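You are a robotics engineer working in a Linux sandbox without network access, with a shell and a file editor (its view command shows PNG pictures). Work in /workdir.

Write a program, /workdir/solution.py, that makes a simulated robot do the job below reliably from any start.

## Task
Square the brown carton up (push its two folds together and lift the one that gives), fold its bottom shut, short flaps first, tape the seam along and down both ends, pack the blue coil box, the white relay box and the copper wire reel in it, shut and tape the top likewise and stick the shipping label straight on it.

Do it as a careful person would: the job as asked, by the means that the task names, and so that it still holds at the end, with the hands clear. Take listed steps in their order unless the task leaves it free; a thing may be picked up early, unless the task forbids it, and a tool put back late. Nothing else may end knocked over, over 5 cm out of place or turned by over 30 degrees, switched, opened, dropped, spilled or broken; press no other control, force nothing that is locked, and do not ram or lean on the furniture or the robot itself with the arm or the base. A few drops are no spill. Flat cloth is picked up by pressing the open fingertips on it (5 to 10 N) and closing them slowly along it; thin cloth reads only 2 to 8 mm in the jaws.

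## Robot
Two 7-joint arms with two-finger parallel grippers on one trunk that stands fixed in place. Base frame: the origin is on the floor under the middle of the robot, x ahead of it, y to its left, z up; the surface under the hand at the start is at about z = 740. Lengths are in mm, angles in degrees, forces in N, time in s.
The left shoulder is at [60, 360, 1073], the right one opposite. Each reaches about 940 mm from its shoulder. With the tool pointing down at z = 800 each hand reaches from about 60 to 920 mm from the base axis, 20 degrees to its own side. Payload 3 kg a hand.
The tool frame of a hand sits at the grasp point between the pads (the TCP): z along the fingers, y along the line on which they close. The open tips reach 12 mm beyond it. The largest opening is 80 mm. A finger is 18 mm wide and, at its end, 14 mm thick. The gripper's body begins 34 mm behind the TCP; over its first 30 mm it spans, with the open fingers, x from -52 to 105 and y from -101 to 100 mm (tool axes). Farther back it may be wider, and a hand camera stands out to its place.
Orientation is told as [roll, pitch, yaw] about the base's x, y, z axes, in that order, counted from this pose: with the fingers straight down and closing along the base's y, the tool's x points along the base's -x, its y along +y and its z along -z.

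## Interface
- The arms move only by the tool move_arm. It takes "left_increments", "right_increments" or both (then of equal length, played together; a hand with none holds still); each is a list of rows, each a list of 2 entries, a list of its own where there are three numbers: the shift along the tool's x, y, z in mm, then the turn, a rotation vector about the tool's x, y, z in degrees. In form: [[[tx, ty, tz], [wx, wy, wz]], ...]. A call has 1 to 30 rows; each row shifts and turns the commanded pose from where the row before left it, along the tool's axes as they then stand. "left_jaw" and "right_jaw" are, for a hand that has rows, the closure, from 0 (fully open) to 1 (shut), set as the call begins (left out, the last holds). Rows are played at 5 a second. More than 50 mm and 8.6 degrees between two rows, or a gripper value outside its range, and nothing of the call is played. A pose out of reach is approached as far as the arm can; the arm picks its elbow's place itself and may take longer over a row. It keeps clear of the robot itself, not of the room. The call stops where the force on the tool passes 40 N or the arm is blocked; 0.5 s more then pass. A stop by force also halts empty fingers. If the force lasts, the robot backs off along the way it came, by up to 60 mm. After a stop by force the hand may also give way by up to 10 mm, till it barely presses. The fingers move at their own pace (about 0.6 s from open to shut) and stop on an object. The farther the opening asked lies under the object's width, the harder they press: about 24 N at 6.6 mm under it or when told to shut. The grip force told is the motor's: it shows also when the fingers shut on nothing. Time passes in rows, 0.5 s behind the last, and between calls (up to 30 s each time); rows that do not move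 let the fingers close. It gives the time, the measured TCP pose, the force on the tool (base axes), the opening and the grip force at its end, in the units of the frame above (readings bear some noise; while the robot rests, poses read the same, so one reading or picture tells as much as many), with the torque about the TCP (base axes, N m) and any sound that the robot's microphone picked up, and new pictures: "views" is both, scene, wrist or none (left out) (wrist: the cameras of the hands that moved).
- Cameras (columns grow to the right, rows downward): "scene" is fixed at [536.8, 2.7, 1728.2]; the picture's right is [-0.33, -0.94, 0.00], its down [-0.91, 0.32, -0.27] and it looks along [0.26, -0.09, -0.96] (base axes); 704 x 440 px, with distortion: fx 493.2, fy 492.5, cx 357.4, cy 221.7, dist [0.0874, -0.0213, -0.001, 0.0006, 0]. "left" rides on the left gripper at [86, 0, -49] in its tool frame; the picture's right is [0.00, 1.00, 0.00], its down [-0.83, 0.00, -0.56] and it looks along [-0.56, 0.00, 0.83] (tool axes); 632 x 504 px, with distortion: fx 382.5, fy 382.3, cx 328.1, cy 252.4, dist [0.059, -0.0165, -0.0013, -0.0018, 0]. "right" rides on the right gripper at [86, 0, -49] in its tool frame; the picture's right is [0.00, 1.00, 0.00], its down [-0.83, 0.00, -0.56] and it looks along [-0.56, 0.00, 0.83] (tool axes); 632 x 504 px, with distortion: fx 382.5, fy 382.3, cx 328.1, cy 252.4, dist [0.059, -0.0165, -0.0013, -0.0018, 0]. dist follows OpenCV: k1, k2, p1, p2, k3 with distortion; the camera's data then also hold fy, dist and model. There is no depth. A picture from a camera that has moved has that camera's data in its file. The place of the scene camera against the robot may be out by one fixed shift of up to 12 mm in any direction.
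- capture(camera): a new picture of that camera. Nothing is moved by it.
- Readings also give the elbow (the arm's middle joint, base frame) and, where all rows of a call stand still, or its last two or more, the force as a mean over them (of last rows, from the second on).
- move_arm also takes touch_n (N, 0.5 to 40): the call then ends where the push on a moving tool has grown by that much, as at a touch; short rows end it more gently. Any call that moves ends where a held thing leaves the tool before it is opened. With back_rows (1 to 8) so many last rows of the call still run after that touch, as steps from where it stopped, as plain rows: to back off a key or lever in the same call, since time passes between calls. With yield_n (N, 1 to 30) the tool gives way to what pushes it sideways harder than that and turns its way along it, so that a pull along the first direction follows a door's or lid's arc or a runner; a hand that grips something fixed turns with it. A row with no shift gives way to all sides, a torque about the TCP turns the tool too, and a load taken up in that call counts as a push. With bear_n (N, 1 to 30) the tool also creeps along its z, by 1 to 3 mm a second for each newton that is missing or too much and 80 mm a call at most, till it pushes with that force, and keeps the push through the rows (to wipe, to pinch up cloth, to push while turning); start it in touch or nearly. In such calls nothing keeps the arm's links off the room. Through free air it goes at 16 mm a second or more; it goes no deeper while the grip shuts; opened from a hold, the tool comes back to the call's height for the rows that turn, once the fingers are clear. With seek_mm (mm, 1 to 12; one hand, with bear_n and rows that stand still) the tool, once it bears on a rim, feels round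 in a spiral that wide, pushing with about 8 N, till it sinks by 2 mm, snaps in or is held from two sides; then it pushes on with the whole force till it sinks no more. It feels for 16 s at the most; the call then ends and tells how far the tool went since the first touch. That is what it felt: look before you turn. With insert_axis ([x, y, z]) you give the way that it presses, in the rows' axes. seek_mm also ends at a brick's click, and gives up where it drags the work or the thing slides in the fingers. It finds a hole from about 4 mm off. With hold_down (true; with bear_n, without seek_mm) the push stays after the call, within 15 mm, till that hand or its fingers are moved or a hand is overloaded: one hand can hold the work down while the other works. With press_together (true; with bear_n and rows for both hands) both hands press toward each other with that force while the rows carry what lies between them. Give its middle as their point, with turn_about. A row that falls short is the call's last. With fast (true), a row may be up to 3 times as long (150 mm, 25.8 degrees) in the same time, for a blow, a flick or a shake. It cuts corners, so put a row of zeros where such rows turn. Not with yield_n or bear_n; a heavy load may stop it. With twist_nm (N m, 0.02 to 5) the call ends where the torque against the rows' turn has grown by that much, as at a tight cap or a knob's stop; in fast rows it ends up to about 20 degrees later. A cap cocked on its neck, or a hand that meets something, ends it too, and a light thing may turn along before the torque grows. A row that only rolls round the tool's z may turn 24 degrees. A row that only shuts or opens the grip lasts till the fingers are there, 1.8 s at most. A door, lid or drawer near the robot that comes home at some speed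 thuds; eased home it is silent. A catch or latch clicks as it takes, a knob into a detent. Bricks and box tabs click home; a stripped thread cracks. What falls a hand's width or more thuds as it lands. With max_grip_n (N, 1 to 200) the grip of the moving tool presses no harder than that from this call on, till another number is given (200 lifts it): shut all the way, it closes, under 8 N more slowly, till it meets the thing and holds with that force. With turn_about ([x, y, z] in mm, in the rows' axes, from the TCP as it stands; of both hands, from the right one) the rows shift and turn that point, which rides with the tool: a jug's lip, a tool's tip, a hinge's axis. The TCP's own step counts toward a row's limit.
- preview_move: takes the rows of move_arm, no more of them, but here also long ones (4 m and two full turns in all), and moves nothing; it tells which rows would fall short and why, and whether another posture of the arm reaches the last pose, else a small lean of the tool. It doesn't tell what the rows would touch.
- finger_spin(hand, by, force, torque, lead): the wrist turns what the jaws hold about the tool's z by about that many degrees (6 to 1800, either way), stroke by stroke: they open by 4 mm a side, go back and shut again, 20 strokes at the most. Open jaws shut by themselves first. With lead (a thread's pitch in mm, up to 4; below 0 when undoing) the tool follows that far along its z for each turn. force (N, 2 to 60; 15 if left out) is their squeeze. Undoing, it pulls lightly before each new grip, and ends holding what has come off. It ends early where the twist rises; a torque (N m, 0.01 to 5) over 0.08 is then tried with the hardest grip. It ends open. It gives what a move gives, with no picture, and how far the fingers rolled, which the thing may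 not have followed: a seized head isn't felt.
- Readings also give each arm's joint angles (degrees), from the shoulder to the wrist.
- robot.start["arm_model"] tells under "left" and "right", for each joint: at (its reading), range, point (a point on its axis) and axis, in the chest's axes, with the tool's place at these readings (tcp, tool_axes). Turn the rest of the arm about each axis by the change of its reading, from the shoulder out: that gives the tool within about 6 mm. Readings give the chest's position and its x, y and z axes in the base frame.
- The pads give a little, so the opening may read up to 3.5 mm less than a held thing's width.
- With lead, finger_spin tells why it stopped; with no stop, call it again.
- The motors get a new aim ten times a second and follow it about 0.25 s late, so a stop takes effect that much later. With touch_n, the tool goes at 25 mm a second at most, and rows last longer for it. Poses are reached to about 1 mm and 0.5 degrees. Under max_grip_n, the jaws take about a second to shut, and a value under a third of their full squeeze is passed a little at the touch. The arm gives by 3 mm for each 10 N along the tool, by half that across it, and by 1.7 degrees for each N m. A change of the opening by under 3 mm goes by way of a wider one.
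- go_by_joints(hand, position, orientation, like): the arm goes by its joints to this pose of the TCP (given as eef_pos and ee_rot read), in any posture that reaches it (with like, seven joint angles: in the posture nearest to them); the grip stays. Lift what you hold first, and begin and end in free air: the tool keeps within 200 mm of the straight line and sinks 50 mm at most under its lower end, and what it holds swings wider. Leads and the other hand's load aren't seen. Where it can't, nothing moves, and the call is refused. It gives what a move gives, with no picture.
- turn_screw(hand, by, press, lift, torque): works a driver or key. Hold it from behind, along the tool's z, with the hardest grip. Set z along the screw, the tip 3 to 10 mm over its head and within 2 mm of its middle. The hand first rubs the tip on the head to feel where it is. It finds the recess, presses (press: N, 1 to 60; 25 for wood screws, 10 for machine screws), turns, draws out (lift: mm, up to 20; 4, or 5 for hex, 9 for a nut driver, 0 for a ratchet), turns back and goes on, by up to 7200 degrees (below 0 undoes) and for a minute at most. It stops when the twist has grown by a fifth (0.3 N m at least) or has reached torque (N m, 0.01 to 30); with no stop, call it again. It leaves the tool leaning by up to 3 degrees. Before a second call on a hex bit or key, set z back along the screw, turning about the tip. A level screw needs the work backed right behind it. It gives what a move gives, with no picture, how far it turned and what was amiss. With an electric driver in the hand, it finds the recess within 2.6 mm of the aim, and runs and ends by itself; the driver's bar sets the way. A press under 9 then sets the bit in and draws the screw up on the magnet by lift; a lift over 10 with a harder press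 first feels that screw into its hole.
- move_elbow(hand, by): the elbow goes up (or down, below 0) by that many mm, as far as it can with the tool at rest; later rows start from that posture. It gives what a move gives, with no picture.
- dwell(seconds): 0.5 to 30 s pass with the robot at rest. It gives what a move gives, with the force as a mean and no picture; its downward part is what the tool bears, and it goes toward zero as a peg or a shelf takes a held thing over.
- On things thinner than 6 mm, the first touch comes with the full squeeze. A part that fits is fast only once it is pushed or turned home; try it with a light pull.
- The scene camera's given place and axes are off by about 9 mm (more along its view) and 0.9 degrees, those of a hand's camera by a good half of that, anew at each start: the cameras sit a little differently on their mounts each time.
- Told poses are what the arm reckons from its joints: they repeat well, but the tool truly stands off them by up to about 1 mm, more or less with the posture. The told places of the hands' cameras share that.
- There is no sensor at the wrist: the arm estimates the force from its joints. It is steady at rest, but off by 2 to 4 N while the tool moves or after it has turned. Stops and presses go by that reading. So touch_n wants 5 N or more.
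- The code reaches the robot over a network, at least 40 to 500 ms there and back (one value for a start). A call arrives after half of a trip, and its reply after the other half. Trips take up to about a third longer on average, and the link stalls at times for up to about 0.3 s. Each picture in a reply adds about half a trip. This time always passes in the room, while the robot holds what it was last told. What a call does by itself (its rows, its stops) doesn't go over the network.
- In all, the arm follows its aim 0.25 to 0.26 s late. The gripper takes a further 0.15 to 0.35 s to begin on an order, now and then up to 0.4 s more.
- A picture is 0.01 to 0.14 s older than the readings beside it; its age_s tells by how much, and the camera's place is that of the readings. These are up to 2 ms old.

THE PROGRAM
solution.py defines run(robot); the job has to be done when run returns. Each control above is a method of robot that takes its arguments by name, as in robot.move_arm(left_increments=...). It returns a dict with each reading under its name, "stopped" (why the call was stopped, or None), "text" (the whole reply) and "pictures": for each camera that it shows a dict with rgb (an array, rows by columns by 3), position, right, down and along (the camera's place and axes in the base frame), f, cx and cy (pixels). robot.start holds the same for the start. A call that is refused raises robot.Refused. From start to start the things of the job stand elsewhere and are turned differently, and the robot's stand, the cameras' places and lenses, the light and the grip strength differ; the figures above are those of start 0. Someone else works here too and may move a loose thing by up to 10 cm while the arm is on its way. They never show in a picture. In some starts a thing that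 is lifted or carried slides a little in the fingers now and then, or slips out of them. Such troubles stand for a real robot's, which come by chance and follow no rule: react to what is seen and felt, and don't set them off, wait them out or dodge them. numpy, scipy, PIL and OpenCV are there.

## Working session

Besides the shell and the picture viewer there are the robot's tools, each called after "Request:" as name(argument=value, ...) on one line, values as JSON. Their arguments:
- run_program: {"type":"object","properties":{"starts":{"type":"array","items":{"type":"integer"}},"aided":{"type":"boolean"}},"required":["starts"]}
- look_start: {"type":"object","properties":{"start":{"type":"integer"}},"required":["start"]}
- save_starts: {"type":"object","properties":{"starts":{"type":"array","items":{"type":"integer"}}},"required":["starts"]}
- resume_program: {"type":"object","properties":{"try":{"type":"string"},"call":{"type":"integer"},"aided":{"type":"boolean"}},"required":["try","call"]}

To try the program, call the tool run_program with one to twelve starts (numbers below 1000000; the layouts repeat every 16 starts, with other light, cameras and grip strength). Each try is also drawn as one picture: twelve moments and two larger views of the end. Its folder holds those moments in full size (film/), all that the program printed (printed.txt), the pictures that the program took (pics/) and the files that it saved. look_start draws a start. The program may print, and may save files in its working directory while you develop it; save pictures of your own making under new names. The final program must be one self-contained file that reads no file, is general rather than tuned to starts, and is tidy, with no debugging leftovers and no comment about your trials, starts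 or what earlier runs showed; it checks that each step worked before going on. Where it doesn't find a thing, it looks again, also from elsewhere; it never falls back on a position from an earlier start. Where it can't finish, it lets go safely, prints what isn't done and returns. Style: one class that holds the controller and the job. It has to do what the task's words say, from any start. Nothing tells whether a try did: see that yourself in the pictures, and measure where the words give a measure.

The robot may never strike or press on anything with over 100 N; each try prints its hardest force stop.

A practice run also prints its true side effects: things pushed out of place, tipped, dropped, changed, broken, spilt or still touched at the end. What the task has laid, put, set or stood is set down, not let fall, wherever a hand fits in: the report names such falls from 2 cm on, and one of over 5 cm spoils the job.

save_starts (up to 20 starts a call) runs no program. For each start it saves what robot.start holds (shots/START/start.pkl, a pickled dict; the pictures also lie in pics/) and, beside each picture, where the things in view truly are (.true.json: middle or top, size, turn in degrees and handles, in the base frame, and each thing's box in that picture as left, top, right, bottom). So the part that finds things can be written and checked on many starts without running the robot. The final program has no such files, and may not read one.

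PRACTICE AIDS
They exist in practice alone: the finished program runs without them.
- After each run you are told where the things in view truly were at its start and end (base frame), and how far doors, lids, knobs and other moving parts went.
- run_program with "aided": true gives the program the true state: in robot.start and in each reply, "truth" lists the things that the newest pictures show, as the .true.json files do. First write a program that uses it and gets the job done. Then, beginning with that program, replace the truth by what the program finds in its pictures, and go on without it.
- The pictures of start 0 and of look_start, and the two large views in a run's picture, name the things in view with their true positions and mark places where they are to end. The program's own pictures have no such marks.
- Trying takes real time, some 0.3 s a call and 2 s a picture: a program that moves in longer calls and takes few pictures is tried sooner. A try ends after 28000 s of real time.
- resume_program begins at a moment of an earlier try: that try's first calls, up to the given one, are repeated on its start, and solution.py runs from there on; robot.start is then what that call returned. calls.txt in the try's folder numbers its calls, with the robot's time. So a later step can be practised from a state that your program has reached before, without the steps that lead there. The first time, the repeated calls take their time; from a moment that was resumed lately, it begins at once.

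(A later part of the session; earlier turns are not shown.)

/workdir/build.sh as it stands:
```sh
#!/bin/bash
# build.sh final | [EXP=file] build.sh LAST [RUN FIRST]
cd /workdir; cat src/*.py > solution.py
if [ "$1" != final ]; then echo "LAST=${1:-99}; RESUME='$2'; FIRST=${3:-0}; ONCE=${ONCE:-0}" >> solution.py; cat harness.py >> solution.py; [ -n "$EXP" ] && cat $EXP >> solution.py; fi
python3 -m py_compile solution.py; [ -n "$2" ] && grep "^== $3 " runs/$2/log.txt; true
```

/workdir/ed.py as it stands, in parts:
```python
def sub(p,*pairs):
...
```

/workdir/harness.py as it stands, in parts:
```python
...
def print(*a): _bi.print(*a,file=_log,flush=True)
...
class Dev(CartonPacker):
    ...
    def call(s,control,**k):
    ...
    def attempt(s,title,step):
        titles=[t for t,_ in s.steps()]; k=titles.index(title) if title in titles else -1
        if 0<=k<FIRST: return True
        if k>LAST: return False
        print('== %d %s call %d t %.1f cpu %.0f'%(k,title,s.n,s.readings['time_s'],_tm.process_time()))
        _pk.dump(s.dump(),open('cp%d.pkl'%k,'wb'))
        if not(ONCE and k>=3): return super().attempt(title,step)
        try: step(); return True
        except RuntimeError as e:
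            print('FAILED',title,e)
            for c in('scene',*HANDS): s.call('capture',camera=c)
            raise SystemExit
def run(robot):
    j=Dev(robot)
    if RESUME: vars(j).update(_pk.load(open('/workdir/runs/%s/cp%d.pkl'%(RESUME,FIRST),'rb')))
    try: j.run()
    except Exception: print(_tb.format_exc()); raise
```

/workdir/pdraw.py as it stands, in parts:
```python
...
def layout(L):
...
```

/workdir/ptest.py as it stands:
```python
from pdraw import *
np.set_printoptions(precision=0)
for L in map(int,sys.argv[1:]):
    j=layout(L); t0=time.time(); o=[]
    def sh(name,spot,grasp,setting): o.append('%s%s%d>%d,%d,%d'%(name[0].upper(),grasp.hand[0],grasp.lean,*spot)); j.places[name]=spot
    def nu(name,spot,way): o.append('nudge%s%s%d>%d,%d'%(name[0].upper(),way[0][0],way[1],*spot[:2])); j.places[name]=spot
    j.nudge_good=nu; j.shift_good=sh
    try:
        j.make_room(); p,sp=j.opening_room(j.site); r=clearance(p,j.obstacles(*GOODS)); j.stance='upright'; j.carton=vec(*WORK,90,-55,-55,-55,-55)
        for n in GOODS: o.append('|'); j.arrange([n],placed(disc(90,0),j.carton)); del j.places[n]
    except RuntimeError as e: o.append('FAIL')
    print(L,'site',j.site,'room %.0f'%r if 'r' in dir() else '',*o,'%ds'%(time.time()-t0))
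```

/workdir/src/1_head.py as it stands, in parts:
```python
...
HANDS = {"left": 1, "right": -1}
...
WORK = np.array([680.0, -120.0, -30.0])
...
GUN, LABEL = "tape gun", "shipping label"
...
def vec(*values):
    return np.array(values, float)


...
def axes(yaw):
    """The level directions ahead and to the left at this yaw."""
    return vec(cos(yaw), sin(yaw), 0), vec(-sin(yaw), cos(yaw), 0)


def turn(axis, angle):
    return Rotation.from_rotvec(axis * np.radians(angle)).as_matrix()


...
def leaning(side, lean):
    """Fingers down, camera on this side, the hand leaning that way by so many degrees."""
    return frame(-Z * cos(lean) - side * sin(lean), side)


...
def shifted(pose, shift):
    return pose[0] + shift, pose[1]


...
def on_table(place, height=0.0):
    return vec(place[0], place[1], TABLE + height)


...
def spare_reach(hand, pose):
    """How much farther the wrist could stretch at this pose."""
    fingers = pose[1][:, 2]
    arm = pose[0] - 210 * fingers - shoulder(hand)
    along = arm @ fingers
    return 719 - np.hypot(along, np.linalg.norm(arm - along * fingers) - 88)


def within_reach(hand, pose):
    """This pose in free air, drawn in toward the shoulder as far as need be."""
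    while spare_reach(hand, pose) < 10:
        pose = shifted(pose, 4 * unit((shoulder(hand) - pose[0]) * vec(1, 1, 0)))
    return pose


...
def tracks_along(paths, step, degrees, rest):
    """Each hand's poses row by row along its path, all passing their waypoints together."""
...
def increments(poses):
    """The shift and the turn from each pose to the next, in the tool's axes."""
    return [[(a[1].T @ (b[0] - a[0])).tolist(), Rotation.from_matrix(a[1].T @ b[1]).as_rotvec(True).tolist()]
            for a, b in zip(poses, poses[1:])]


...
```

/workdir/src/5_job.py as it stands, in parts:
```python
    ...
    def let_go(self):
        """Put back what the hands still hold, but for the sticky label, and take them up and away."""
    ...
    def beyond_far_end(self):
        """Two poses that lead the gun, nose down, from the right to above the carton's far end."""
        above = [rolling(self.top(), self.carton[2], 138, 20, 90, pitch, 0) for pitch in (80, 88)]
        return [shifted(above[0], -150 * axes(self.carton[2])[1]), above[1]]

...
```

```bash
cd /workdir && cat dry.py | head -120; cat pall.sh
```

```text
from pdraw import *
import traceback,collections,rec
from scipy.spatial import cKDTree
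class Dry(CartonPacker):
    def pose(s,h): return s.aim[h] if hasattr(s,'aim') else super().pose(h)
    def force(s,h): return vec(0,20*HANDS[h],20)
    def opening(s,h): return s.jaw[h]
    def call(s,c,**k): return {'stopped':None}
    def unwind(s,h): pass
    def look_again(s,n,h): pass
    def find(s,n): pass
    def find_carton(s): return s.carton
    def taped(s): s.tp=not getattr(s,"tp",True); s.view_carton(); return s.tp
    def gun_seat(s): return 0*Z,np.eye(3)
    def search(s,*a): return 1,None
    def labelled(s): return True
    def squeeze(s,y): return 10
    def grip(s,h,o): s.jaw[h]=o or s.w; return s.jaw[h]
    def pick(s,n,h,p,o,w): s.w=w; super().pick(n,h,p,o,w); s.w=3
    def move(s,left=None,right=None,jaws=None,**k):
        s.jaw.update(jaws or {}); P={h:[p] if isinstance(p,tuple) else list(p) for h,p in(('left',left),('right',right)) if p is not None}
        f=[f for f in traceback.extract_stack() if f.filename=='<string>' and f.name not in('move','travel','rise','grip','roll')][-1]; w='%s:%d'%(f.name,f.lineno)
        for i in range(max(map(len,P.values()))):
            a=dict(s.aim)
            for h in P: s.aim[h]=P[h][min(i,len(P[h])-1)]
            for t in(.25,.5,.75,1):
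                now={h:(a[h][0]+(s.aim[h][0]-a[h][0])*t,a[h][1]@Rotation.from_rotvec(Rotation.from_matrix(a[h][1].T@s.aim[h][1]).as_rotvec()*t).as_matrix()) for h in HANDS}
                pts={h:hand_points([now[h]],round(s.jaw[h])) for h in HANDS}
                for h in P:
                    s.rec(w,h[0]+' reach',spare_reach(h,now[h])); s.rec(w,h[0]+' feeder',clearance(pts[h],s.solids(LABEL)) if LABEL in s.places else 99); s.rec(w,h[0]+' table',pts[h][:,2].min()-TABLE+8)
                    s.rec(w,h[0]+' goods',clearance(pts[h],s.solids(*[g for g in GOODS if g in s.places])+s.clutter)+(50 if f.name in('pick','set_down','pack') else 0))
                    if 'right' not in s.held: s.rec(w,h[0]+' gun',clearance(pts[h],s.solids(GUN))+(50 if f.name in('pick','set_down') else 0))
                s.rec(w,'hands',cKDTree(pts['left']).query(pts['right'])[0].min()-5)
        s.heard="rip snap"; s.pictures={"left":0}; s.readings["right_wrist_torque"]=[.3,.6,0]; return False
    def rec(s,w,k,v): s.R[w,k]=min(s.R.get((w,k),999),v)
def dry(L,lim=12):
    j0=layout(L); j=Dry(j0.robot); vars(j).update(vars(j0)); j.R={}; j.jaw={'left':80,'right':80}; j.w=3; j.park(*HANDS); j.make_room()
    j.carton[:3]=j.site; j.view_carton(); j.pop_open(j.site); j.view_carton(); j.overfold(j.site,21); j.carton[3]=80
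    j.stand_up(); j.seal(); j.turn_over()
    for n in GOODS: j.pack(n)
    j.seal(); j.stick_label()
    return {k:round(v) for k,v in j.R.items() if v<lim}
if __name__=='__main__':
    A=collections.defaultdict(dict)
    for a in sys.argv[1:]:
        if '=' in a: exec(a); continue
        try:
            for k,v in dry(int(a)).items(): A[k][a]=v
        except RuntimeError as e: print(a,e)
    for k,v in A.items(): print(*k,*(['%s:%d'%x for x in v.items()] if len(set(v.values()))>1 or len(v)<3 else ['all',*set(v.values())]))
(python3 ptest.py 0 1 2 3 4 5 6 7 > /tmp/pa.txt 2>&1 &  python3 ptest.py 8 9 10 11 12 13 14 15 > /tmp/pb.txt 2>&1; wait); cat /tmp/pa.txt /tmp/pb.txt | cat
```

```bash
cd /workdir && ./build.sh final && timeout 550 python3 dry.py 13 0 2>&1 | tail -40; nproc
```

```text
pick:1198 l feeder 13:10
pick:1191 r reach 13:12
pick:1198 r reach 13:7
set_down:1210 r reach 13:10
set_down:1211 r reach 13:7
set_down:1214 r reach 13:11
pop_open:1323 l table 13:12 0:12
pop_open:1324 l table 13:9 0:9
pop_open:1324 r table 13:10 0:10
pop_open:1327 l table 13:9 0:9
pop_open:1335 l table 13:9 0:9
pop_open:1339 l table 13:11 0:11
overfold:1348 l table 13:11 0:11
overfold:1349 l table 13:9 0:9
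overfold:1350 l table 13:9 0:9
overfold:1353 l table 13:9 0:9
splay:1458 l reach 13:12 0:12
splay:1461 l reach 13:10 0:10
fold_short_flaps:1486 r reach 13:12 0:12
fold_right_flap:1504 hands 13:4 0:4
shut:1533 hands 13:6 0:6
shut:1539 hands 13:-3 0:-3
shut:1541 hands 13:3 0:3
take_gun:1567 r reach 13:-13
roll_tape:1601 hands 13:1 0:1
roll_tape:1606 hands 13:-3 0:-3
put_gun_back:1574 r reach 13:-14
drag:1237 l feeder 13:1
drag:1237 l goods 13:-4 0:-5
drag:1238 l feeder 13:1
drag:1238 l goods 13:-4 0:4
drag:1239 l feeder 13:10
drag:1239 l goods 13:4
take_label:1704 l feeder 13:2 0:2
stick_label:1725 r reach 13:8 0:8
stick_label:1726 hands 13:0 0:0
stick_label:1727 hands 13:7 0:7
stick_label:1729 hands 13:11 0:11
stick_label:1733 hands 13:4 0:4
2
```

```bash
cd /workdir && cat ed.py; cat > /tmp/e.py <<'EOF'
from ed import sub
sub('1', '''def within_reach(hand, pose):
    """This pose in free air, drawn in toward the shoulder as far as need be."""
    while spare_reach(hand, pose) < 10:''', '''def within_reach(hand, pose, spare=10):
    """This pose in free air, drawn in toward the shoulder as far as need be."""
    while spare_reach(hand, pose) < spare:''',
'''            tracks[hand].append((position + rotation @ shift * share, rotation @ turn(spin, share)))
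''','''            pose = position + rotation @ shift * share, rotation @ turn(spin, share)
            tracks[hand].append(within_reach(hand, pose, 4) if 1 < row < count else pose)
''')
EOF
PYTHONPATH=. python3 /tmp/e.py
python3 - <<'EOF'
import re
s=open('/workdir/harness.py').read()
old=s[s.index("        try: step(); return True"):s.index("def run(robot)")]
new='''        for i in range(ONCE):
            try: step(); return True
            except RuntimeError as e:
                print('FAILED',title,e)
                keep=s.pictures; s.pictures={}
                for c in('scene',*HANDS): s.call('capture',camera=c)
                s.pictures=keep
                if i==ONCE-1: raise SystemExit
                s.let_go()
'''
open('/workdir/harness.py','w').write(s.replace(old,new))
EOF
python3 - <<'EOF'
import sys; sys.path.insert(0,'/workdir')
import subprocess; subprocess.run('cd /workdir; ./build.sh final',shell=True)
from pdraw import *
j=layout(13); j.carton=vec(*WORK,90,90,90,90,90); j.stance='bottom up'
g=(on_table(j.places[GUN],28.6),leaning(-axes(j.places[GUN][2])[0],0))
print(j.places[GUN], spare_reach('right',g))
a=within_reach('right',shifted(g,200*Z))
t=tracks_along({'right':[a,*j.beyond_far_end()]},30,6,0)['right']
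print([round(spare_reach('right',p)) for p in t]); print([round(np.linalg.norm(i[0])) for i in increments(t)])
EOF
```

```text
def sub(p,*pairs):
    import glob
    p=glob.glob('/workdir/src/%s*'%p)[0] if len(p)==1 else '/workdir/'+p
    s=open(p).read()
    for a,b in zip(pairs[::2],pairs[1::2]):
        try:
            if isinstance(a,tuple):
                i=s.index(a[0]); k=s.index(a[1],i) if a[1] else len(s); s=s[:i]+b+s[k:]
            else:
                s.index(a); s=s.replace(a,b)
        except ValueError: print('NOT FOUND',p,repr(a)[:150])
    open(p,'w').write(s)
[ 822.9 -577.5   10.4] 7.485861320082677
[14, 7, 5, 7, 7, 4, 7, 7, 5, 5, 7, 6, 16, 26, 39, 52, 67, 83, 101, 118, 137, 155, 173, 191, 209, 196, 183, 169, 155, 139, 123]
[13, 15, 18, 15, 12, 15, 12, 11, 11, 11, 12, 13, 13, 13, 13, 13, 13, 13, 13, 13, 13, 13, 13, 13, 25, 25, 25, 25, 25, 25]
```

```bash
cd /workdir && sed -i 's/if 1 < row < count else pose/if row < count else pose/' src/1_head.py && ONCE=2 ./build.sh 10
```

```text
(no output)
```

Request:
run_program(starts=[6,13,2,9], aided=true)

```text
start 6: the program ran to its end; ended at 413 s after 141 calls; force stops 0; side effects: sp carton front bottom is still touched; picture: runs/054_start6/film.png
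truly, at the start (base frame, mm): brown carton middle [735.0, -206.0, 742.0], turned -72.0 degrees; blue coil box middle [752.0, 138.0, 758.0], turned -167.0 degrees; brown carton inside top [693.0, -220.0, 818.0], turned -72.0 degrees; white relay box middle [670.0, 275.0, 757.0], turned -43.0 degrees; copper wire reel middle [630.0, 69.0, 760.0], turned 102.0 degrees; shipping label middle [779.0, 9.0, 815.0], turned -92.0 degrees; brown carton left bottom flap middle [643.0, -199.0, 748.0], turned to 0.0 degrees (shut 90.0, open 0.0); brown carton front bottom flap middle [651.0, -234.0, 742.0], turned to 0.0 degrees (shut 90.0, open 0.0); brown carton back bottom flap middle [698.0, -376.0, 751.0], turned to 0.0 degrees (shut 90.0, open 0.0); brown carton left wall middle [724.0, -172.0, 748.0], turned to 2.0 degrees (shut 90.0, open 0.0); label feeder middle [812.0, 8.0, 777.0], turned -92.0 degrees; masking tape middle [790.0, 305.0, 752.0], turned -90.0 degrees; brown carton back wall middle [782.0, -348.0, 751.0], turned to 178.0 degrees (shut 90.0, open 0.0); brown carton left top flap middle [805.0, -146.0, 748.0], turned to 0.0 degrees (shut 90.0, open 0.0); brown carton front top flap middle [819.0, -178.0, 742.0], turned to 0.0 degrees (shut 90.0, open 0.0)
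truly, at the end (base frame, mm): brown carton middle [660.0, -199.0, 866.0], turned -28.0 degrees; blue coil box middle [645.0, 135.0, 758.0], turned -121.0 degrees; brown carton inside top [697.0, -131.0, 911.0], turned -28.0 degrees; white relay box middle [670.0, 275.0, 757.0], turned -43.0 degrees; shipping label middle [779.0, 9.0, 815.0], turned -92.0 degrees; brown carton front bottom flap middle [678.0, -165.0, 917.0], turned to 90.3 degrees (shut 90.0, open 0.0); brown carton right bottom flap middle [765.0, -166.0, 913.0], turned to 90.0 degrees (shut 90.0, open 0.0); brown carton back bottom flap middle [721.0, -100.0, 917.0], turned to 90.3 degrees (shut 90.0, open 0.0); brown carton left bottom flap middle [634.0, -99.0, 913.0], turned to 90.0 degrees (shut 90.0, open 0.0); brown carton right wall middle [798.0, -186.0, 866.0], turned to 87.4 degrees (shut 90.0, open 0.0); brown carton back wall middle [739.0, -67.0, 866.0], turned to 92.6 degrees (shut 90.0, open 0.0); brown carton left wall middle [601.0, -80.0, 866.0], turned to 87.4 degrees (shut 90.0, open 0.0); brown carton back top flap middle [738.0, -67.0, 778.0], turned to 0.9 degrees (shut 90.0, open 0.0); brown carton left top flap middle [601.0, -80.0, 782.0], turned to 0.0 degrees (shut 90.0, open 0.0); label feeder middle [812.0, 8.0, 777.0], turned -92.0 degrees; leaflet middle [1108.0, -289.0, 873.0], turned -93.0 degrees
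truly, parts that move: brown carton left bottom flap turns from 90 (shut) to 0 (open) degrees: 0 at the start, 0 to 121 on the way, 90 at the end; brown carton front bottom flap turns from 90 (shut) to 0 (open) degrees: 0 at the start, -110 to 90.8 on the way, 90.3 at the end; brown carton back bottom flap turns from 90 (shut) to 0 (open) degrees: 0 at the start, -105.7 to 90.3 on the way, 90.3 at the end; brown carton left wall turns from 90 (shut) to 0 (open) degrees: 2 at the start, 2 to 135 on the way, 87.4 at the end; brown carton back wall turns from 90 (shut) to 0 (open) degrees: 178 at the start, 45 to 178 on the way, 92.6 at the end; brown carton left top flap turns from 90 (shut) to 0 (open) degrees: 0 at the start, 0 to 0 on the way, 0 at the end; brown carton front top flap turns from 90 (shut) to 0 (open) degrees: 0 at the start, 0 to 2.1 on the way, 1 at the end; brown carton back top flap turns from 90 (shut) to 0 (open) degrees: 0 at the start, -0.7 to 3 on the way, 0.9 at the end

start 13: the program ran to its end; ended at 496 s after 178 calls; force stops 0; side effects: none; picture: runs/054_start13/film.png
truly, at the start (base frame, mm): brown carton middle [699.0, -214.0, 742.0], turned -77.0 degrees; blue coil box middle [918.0, -172.0, 758.0], turned 26.0 degrees; brown carton inside top [656.0, -225.0, 818.0], turned -77.0 degrees; white relay box middle [679.0, 150.0, 757.0], turned 85.0 degrees; copper wire reel middle [780.0, -46.0, 760.0], turned -55.0 degrees; shipping label middle [778.0, 100.0, 815.0], turned -72.0 degrees; brown carton back bottom flap middle [647.0, -381.0, 751.0], turned to 0.0 degrees (shut 90.0, open 0.0); brown carton front bottom flap middle [613.0, -235.0, 742.0], turned to 0.0 degrees (shut 90.0, open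 0.0); brown carton left bottom flap middle [608.0, -200.0, 748.0], turned to 0.0 degrees (shut 90.0, open 0.0); brown carton right bottom flap middle [659.0, -414.0, 744.0], turned to -0.0 degrees (shut 90.0, open 0.0); label feeder middle [809.0, 110.0, 777.0], turned -72.0 degrees; brown carton back wall middle [734.0, -360.0, 751.0], turned to 178.0 degrees (shut 90.0, open 0.0); brown carton left wall middle [691.0, -180.0, 748.0], turned to 2.0 degrees (shut 90.0, open 0.0); masking tape middle [840.0, 305.0, 752.0], turned -90.0 degrees; brown carton left top flap middle [773.0, -160.0, 748.0], turned to 0.0 degrees (shut 90.0, open 0.0); brown carton back top flap middle [820.0, -339.0, 751.0], turned to 0.0 degrees (shut 90.0, open 0.0)
truly, at the end (base frame, mm): brown carton middle [647.0, -194.0, 866.0], turned -29.0 degrees; blue coil box middle [676.0, 331.0, 758.0], turned 29.0 degrees; brown carton inside top [683.0, -127.0, 911.0], turned -29.0 degrees; white relay box middle [679.0, 150.0, 757.0], turned 85.0 degrees; copper wire reel middle [736.0, 239.0, 760.0], turned -114.0 degrees; shipping label middle [778.0, 100.0, 815.0], turned -72.0 degrees; brown carton right bottom flap middle [752.0, -163.0, 913.0], turned to 90.0 degrees (shut 90.0, open 0.0); brown carton left bottom flap middle [621.0, -94.0, 913.0], turned to 90.0 degrees (shut 90.0, open 0.0); brown carton left wall middle [588.0, -75.0, 866.0], turned to 87.5 degrees (shut 90.0, open 0.0); brown carton right wall middle [784.0, -182.0, 866.0], turned to 87.5 degrees (shut 90.0, open 0.0); brown carton front bottom flap middle [665.0, -161.0, 917.0], turned to 90.2 degrees (shut 90.0, open 0.0); brown carton back bottom flap middle [708.0, -96.0, 917.0], turned to 90.3 degrees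 (shut 90.0, open 0.0); brown carton back wall middle [726.0, -63.0, 866.0], turned to 92.5 degrees (shut 90.0, open 0.0); brown carton left top flap middle [588.0, -75.0, 782.0], turned to -0.0 degrees (shut 90.0, open 0.0); brown carton right top flap middle [784.0, -182.0, 782.0], turned to 0.2 degrees (shut 90.0, open 0.0); brown carton front top flap middle [647.0, -194.0, 778.0], turned to 0.7 degrees (shut 90.0, open 0.0)
truly, parts that move: brown carton back bottom flap turns from 90 (shut) to 0 (open) degrees: 0 at the start, -105.6 to 90.3 on the way, 90.3 at the end; brown carton front bottom flap turns from 90 (shut) to 0 (open) degrees: 0 at the start, -109.8 to 90.9 on the way, 90.2 at the end; brown carton left bottom flap turns from 90 (shut) to 0 (open) degrees: 0 at the start, 0 to 125.9 on the way, 90 at the end; brown carton right bottom flap turns from 90 (shut) to 0 (open) degrees: -0 at the start, -0 to 121.8 on the way, 90 at the end; brown carton back wall turns from 90 (shut) to 0 (open) degrees: 178 at the start, 45 to 178 on the way, 92.5 at the end; brown carton left wall turns from 90 (shut) to 0 (open) degrees: 2 at the start, 2 to 135 on the way, 87.5 at the end; brown carton left top flap turns from 90 (shut) to 0 (open) degrees: 0 at the start, 0 to 0 on the way, -0 at the end; brown carton back top flap turns from 90 (shut) to 0 (open) degrees: 0 at the start, -1.2 to 2.8 on the way, 1.9 at the end

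start 2: the program ran to its end; ended at 438 s after 161 calls; force stops 0; side effects: none; picture: runs/054_start2/film.png
truly, at the start (base frame, mm): blue coil box middle [677.0, 31.0, 758.0], turned 150.0 degrees; brown carton inside top [678.0, -189.0, 818.0], turned -88.0 degrees; white relay box middle [676.0, 163.0, 757.0], turned -44.0 degrees; copper wire reel middle [776.0, 140.0, 760.0], turned 91.0 degrees; shipping label middle [849.0, 32.0, 815.0], turned -101.0 degrees; masking tape middle [790.0, 255.0, 752.0], turned -90.0 degrees; brown carton back bottom flap middle [639.0, -340.0, 751.0], turned to 0.0 degrees (shut 90.0, open 0.0); brown carton back wall middle [728.0, -337.0, 751.0], turned to 178.0 degrees (shut 90.0, open 0.0); brown carton front bottom flap middle [634.0, -190.0, 742.0], turned to 0.0 degrees (shut 90.0, open 0.0); brown carton left bottom flap middle [637.0, -155.0, 748.0], turned to 0.0 degrees (shut 90.0, open 0.0); brown carton back top flap middle [817.0, -334.0, 751.0], turned to 0.0 degrees (shut 90.0, open 0.0); label feeder middle [881.0, 25.0, 777.0], turned -101.0 degrees; brown carton left wall middle [721.0, -152.0, 748.0], turned to 2.0 degrees (shut 90.0, open 0.0); brown carton front top flap middle [811.0, -184.0, 742.0], turned to 0.0 degrees (shut 90.0, open 0.0); brown carton left top flap middle [806.0, -149.0, 748.0], turned to 0.0 degrees (shut 90.0, open 0.0); red tape gun middle [805.0, -617.0, 769.0], turned 6.0 degrees
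truly, at the end (base frame, mm): brown carton middle [645.0, -186.0, 792.0], turned 150.0 degrees; blue coil box middle [644.0, 270.0, 758.0], turned -150.0 degrees; white relay box middle [676.0, 163.0, 757.0], turned -44.0 degrees; copper wire reel middle [776.0, 140.0, 760.0], turned 91.0 degrees; shipping label middle [849.0, 32.0, 815.0], turned -101.0 degrees; brown carton left top flap middle [777.0, -173.0, 877.0], turned to 1.2 degrees (shut 90.0, open 0.0); brown carton right top flap middle [583.0, -63.0, 877.0], turned to -0.0 degrees (shut 90.0, open 0.0); brown carton front top flap middle [629.0, -214.0, 864.0], turned to -56.1 degrees (shut 90.0, open 0.0); brown carton back top flap middle [731.0, -23.0, 865.0], turned to -55.0 degrees (shut 90.0, open 0.0); brown carton left wall middle [777.0, -174.0, 792.0], turned to 87.4 degrees (shut 90.0, open 0.0); brown carton right wall middle [583.0, -63.0, 792.0], turned to 87.4 degrees (shut 90.0, open 0.0); brown carton back wall middle [716.0, -50.0, 792.0], turned to 92.6 degrees (shut 90.0, open 0.0); brown carton left bottom flap middle [744.0, -156.0, 746.0], turned to 89.8 degrees (shut 90.0, open 0.0); brown carton right bottom flap middle [617.0, -80.0, 746.0], turned to 89.8 degrees (shut 90.0, open 0.0); brown carton front bottom flap middle [664.0, -153.0, 742.0], turned to 90.1 degrees (shut 90.0, open 0.0); brown carton back bottom flap middle [697.0, -83.0, 742.0], turned to 90.0 degrees (shut 90.0, open 0.0)
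truly, parts that move: brown carton back bottom flap turns from 90 (shut) to 0 (open) degrees: 0 at the start, -106.9 to 90.3 on the way, 90 at the end; brown carton back wall turns from 90 (shut) to 0 (open) degrees: 178 at the start, 45 to 178 on the way, 92.6 at the end; brown carton front bottom flap turns from 90 (shut) to 0 (open) degrees: 0 at the start, -108 to 90.6 on the way, 90.1 at the end; brown carton left bottom flap turns from 90 (shut) to 0 (open) degrees: 0 at the start, 0 to 124.3 on the way, 89.8 at the end; brown carton back top flap turns from 90 (shut) to 0 (open) degrees: 0 at the start, -107.5 to 2.4 on the way, -55 at the end; brown carton left wall turns from 90 (shut) to 0 (open) degrees: 2 at the start, 2 to 135 on the way, 87.4 at the end; brown carton front top flap turns from 90 (shut) to 0 (open) degrees: 0 at the start, -109.1 to 2.1 on the way, -56.1 at the end; brown carton left top flap turns from 90 (shut) to 0 (open) degrees: 0 at the start, 0 to 2.5 on the way, 1.2 at the end

start 9: the program ran to its end; ended at 438 s after 157 calls; force stops 0; side effects: none; picture: runs/054_start9/film.png
truly, at the start (base frame, mm): brown carton middle [694.0, -136.0, 742.0], turned -81.0 degrees; blue coil box middle [724.0, 60.0, 758.0], turned -120.0 degrees; brown carton inside top [650.0, -143.0, 818.0], turned -81.0 degrees; white relay box middle [668.0, 259.0, 757.0], turned 141.0 degrees; copper wire reel middle [762.0, 212.0, 760.0], turned -32.0 degrees; shipping label middle [864.0, 142.0, 815.0], turned -114.0 degrees; brown carton left bottom flap middle [604.0, -115.0, 748.0], turned to 0.0 degrees (shut 90.0, open 0.0); brown carton front bottom flap middle [606.0, -150.0, 742.0], turned to 0.0 degrees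 (shut 90.0, open 0.0); brown carton back bottom flap middle [629.0, -298.0, 751.0], turned to 0.0 degrees (shut 90.0, open 0.0); brown carton left wall middle [688.0, -101.0, 748.0], turned to 2.0 degrees (shut 90.0, open 0.0); masking tape middle [790.0, 355.0, 752.0], turned -90.0 degrees; brown carton back wall middle [717.0, -284.0, 751.0], turned to 178.0 degrees (shut 90.0, open 0.0); label feeder middle [894.0, 129.0, 777.0], turned -114.0 degrees; brown carton left top flap middle [772.0, -88.0, 748.0], turned to 0.0 degrees (shut 90.0, open 0.0); brown carton front top flap middle [781.0, -122.0, 742.0], turned to 0.0 degrees (shut 90.0, open 0.0); brown carton back top flap middle [805.0, -270.0, 751.0], turned to 0.0 degrees (shut 90.0, open 0.0)
truly, at the end (base frame, mm): brown carton middle [686.0, -201.0, 866.0], turned -23.0 degrees; blue coil box middle [629.0, 360.0, 758.0], turned 30.0 degrees; brown carton inside top [716.0, -131.0, 911.0], turned -23.0 degrees; white relay box middle [668.0, 259.0, 757.0], turned 141.0 degrees; copper wire reel middle [762.0, 212.0, 760.0], turned -32.0 degrees; shipping label middle [864.0, 142.0, 815.0], turned -114.0 degrees; brown carton front bottom flap middle [701.0, -166.0, 917.0], turned to 90.3 degrees (shut 90.0, open 0.0); brown carton left bottom flap middle [651.0, -104.0, 913.0], turned to 90.0 degrees (shut 90.0, open 0.0); brown carton back bottom flap middle [737.0, -97.0, 917.0], turned to 90.3 degrees (shut 90.0, open 0.0); brown carton left wall middle [616.0, -88.0, 866.0], turned to 87.5 degrees (shut 90.0, open 0.0); brown carton right bottom flap middle [788.0, -159.0, 913.0], turned to 90.0 degrees (shut 90.0, open 0.0); brown carton back wall middle [752.0, -62.0, 866.0], turned to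 92.5 degrees (shut 90.0, open 0.0); brown carton right wall middle [822.0, -175.0, 866.0], turned to 87.5 degrees (shut 90.0, open 0.0); brown carton front top flap middle [686.0, -201.0, 778.0], turned to 0.2 degrees (shut 90.0, open 0.0); brown carton left top flap middle [616.0, -88.0, 782.0], turned to 0.0 degrees (shut 90.0, open 0.0); brown carton back top flap middle [752.0, -63.0, 778.0], turned to 1.9 degrees (shut 90.0, open 0.0)
truly, parts that move: brown carton left bottom flap turns from 90 (shut) to 0 (open) degrees: 0 at the start, 0 to 124.4 on the way, 90 at the end; brown carton front bottom flap turns from 90 (shut) to 0 (open) degrees: 0 at the start, -108.5 to 90.8 on the way, 90.3 at the end; brown carton back bottom flap turns from 90 (shut) to 0 (open) degrees: 0 at the start, -106.7 to 90.3 on the way, 90.3 at the end; brown carton left wall turns from 90 (shut) to 0 (open) degrees: 2 at the start, 2 to 135 on the way, 87.5 at the end; brown carton back wall turns from 90 (shut) to 0 (open) degrees: 178 at the start, 45 to 178 on the way, 92.5 at the end; brown carton left top flap turns from 90 (shut) to 0 (open) degrees: 0 at the start, 0 to 0 on the way, 0 at the end; brown carton front top flap turns from 90 (shut) to 0 (open) degrees: 0 at the start, 0 to 2.3 on the way, 0.2 at the end; brown carton back top flap turns from 90 (shut) to 0 (open) degrees: 0 at the start, 0 to 2.5 on the way, 1.9 at the end
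```

```bash
cd /workdir; for s in 6 13 2 9; do echo "#### $s"; grep -nE '^==|FAILED|Trying|Turning|Taking|!|Traceback|Error' runs/054_start$s/log.txt | cut -c1-200; done; cat show.py
```

```text
#### 6
1:== 0 find the things call 0 t 0.0 cpu 0
14:== 1 make room call 4 t 17.5 cpu 18
53:== 2 square the carton up call 33 t 104.4 cpu 27
85:== 3 stand it up call 60 t 184.4 cpu 29
96:== 4 shut and tape the bottom call 68 t 207.1 cpu 30
136:      !inhand tape gun [-33.6  16.9   0.8] [60.1  0.4 -0. ]
137:      !fit [ 0.9 -0.   2.   1.2 -0. ] 0.56
138:      !fit [-8.3 -0.1  1.8  0.9  0.1] 0.46
139:      !fit [-17.   -0.1   2.3   1.2   0.1] 0.45
164:      !tape 1.00
166:      !tape 1.00
167:      !tape 0.43
169:FAILED shut and tape the bottom the tape doesn't cover the seam and both ends
174:      !tape 1.00
176:      !tape 1.00
177:      !tape 0.43
183:FAILED shut and tape the bottom the right flap isn't under the fingers
#### 13
1:== 0 find the things call 0 t 0.0 cpu 0
14:== 1 make room call 4 t 16.5 cpu 19
44:== 2 square the carton up call 27 t 101.0 cpu 33
76:== 3 stand it up call 54 t 173.4 cpu 35
87:== 4 shut and tape the bottom call 62 t 193.0 cpu 36
141:      !inhand tape gun [-36.6  17.3   4.5] [56.1  0.5 -5.9]
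142:      !fit [ 2.6 -0.8 -1.8  5.7 -0.2] 0.51
143:      !fit [-3.3 -0.5  1.2  7.4 -0.4] 0.40
144:      !fit [-10.   -0.6  -0.2   5.9  -0.4] 0.25
167:      !tape 1.00
169:      !tape 0.00
170:      !tape 0.43
172:FAILED shut and tape the bottom the tape doesn't cover the seam and both ends
177:      !tape 1.00
179:      !tape 0.00
180:      !tape 0.43
198:      !inhand tape gun [-35.9  17.2   0.8] [57.9  0.3 -0.2]
199:      !fit [ 1.  -0.7  0.   0.6 -0.2] 0.61
200:      !fit [-8.9 -0.9  0.6  0.9 -0.1] 0.45
201:      !fit [-17.6  -0.5  -0.2   0.2  -0.3] 0.42
227:      !tape 1.00
229:      !tape 0.00
230:      !tape 0.43
232:FAILED shut and tape the bottom the tape doesn't cover the seam and both ends
#### 2
1:== 0 find the things call 0 t 0.0 cpu 1
14:== 1 make room call 4 t 16.5 cpu 19
30:== 2 square the carton up call 15 t 58.1 cpu 22
62:== 3 stand it up call 42 t 135.2 cpu 24
73:== 4 shut and tape the bottom call 50 t 156.8 cpu 25
113:      !inhand tape gun [-35.2  17.3   0.8] [58.5  0.3  1. ]
114:      !fit [ 1.   0.1  0.5  0.5 -0.1] 0.89
115:      !fit [-9.   0.1  0.7  0.6 -0.1] 0.86
116:      !fit [-18.    0.2   1.1   0.8  -0.1] 0.44
148:      !tape 1.00
150:      !tape 1.00
151:      !tape 1.00
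153:== 5 turn it over call 115 t 337.6 cpu 30
183:== 6 pack the blue coil box call 140 t 395.0 cpu 32
200:FAILED pack the blue coil box left hand out of reach, approached as far as the arm can
202:Taking the left hand away: left hand out of reach, approached as far as the arm can
209:FAILED pack the blue coil box left hand out of reach, approached as far as the arm can
#### 9
1:== 0 find the things call 0 t 0.0 cpu 0
14:== 1 make room call 4 t 16.2 cpu 20
30:== 2 square the carton up call 15 t 61.9 cpu 23
62:== 3 stand it up call 42 t 135.5 cpu 25
73:== 4 shut and tape the bottom call 50 t 157.1 cpu 25
113:      !inhand tape gun [-35.5  16.8  -0. ] [58.1  0.1  0.1]
114:      !fit [ 0.6 -0.3 -0.8 -0.  -0.4] 0.79
115:      !fit [-8.6 -0.3 -0.3  0.3 -0.4] 0.57
116:      !fit [-17.5  -0.2   0.2   0.7  -0.4] 0.49
143:      !tape 1.00
145:FAILED shut and tape the bottom right hand out of reach, approached as far as the arm can
165:      !inhand tape gun [-35.4  17.    1.4] [57.4 -1.   0.5]
166:      !fit [ 1.3 -0.6 -0.5  0.2 -0.7] 0.94
167:      !fit [-8.4 -0.7  0.9  1.2 -0.5] 0.56
168:      !fit [-17.4  -0.5   2.    2.   -0.6] 0.46
194:FAILED shut and tape the bottom the tape doesn't cover the seam and both ends
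#!/usr/bin/env python3
# show.py RUNGLOB [-a] [from-to] : condensed log
import sys,re,glob
a=sys.argv[1:]; full='-a' in a; rng=[x for x in a[1:] if re.fullmatch(r'\d+-\d+',x)]; lo,hi=map(int,rng[0].split('-')) if rng else (0,9999)
for d in sorted(glob.glob('/workdir/runs/'+a[0]+'*' if '_' not in a[0] else '/workdir/runs/'+a[0])):
    print('---',d.split('/')[-1]); n=0; prev=''
    for l in open(d+'/log.txt'):
        l=l.rstrip(); m=re.match(r' *(\d+) +([\d.]+) (\S+)',l)
        if m: n=int(m[1])
        if not lo<=n<=hi: continue
        if m:
            e=[float(x) for x in re.findall(r' e([\d.]+)',l)]; F=[abs(int(x)) for f in re.findall(r'F\[([^\]]*)\]',l) for x in f.split()]
            if not(full or 'STOP' in l or re.search(r'LIM(?!5=-1[56]|7=-20[0-5])',l) or max(F+[0])>30 or re.search('thud|snap|crack',l)): continue
            l=l.replace(m[3],'>'.join(m[3].split('>')[-2:]))
        elif l.startswith('      !'): l='%d'%n+l
        elif l.startswith('      ') and not full:
            if n<10 and 'site' not in l and 'None' not in l.split('err')[0]: continue
            e=re.search(r'err \[([^\]]*)\]',l); sh=re.search(r'sh([\d.]+)',l)
            if '-v' not in a and (e and max(abs(float(x)) for x in e[1].split())<3 or 'err None' in l or 'err  ' in l or 'inhand' in l) and (not sh or float(sh[1])>.68) and 'None err' not in l: continue
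            l='%d '%n+l
        l=re.sub(r' +',' ',l).replace('[ ','[').replace(' ]',']').replace('. ',' ').replace('.]',']')
        for x,y in((' coil box',''),(' relay box',''),('copper wire ',''),('shipping ',''),("['left']",'L'),("['right']",'R'),("['scene']",'S'),('carton ','')): l=l.replace(x,y)
        if l.startswith('Not done'): l=l[:60]
        print(l[:230])
```

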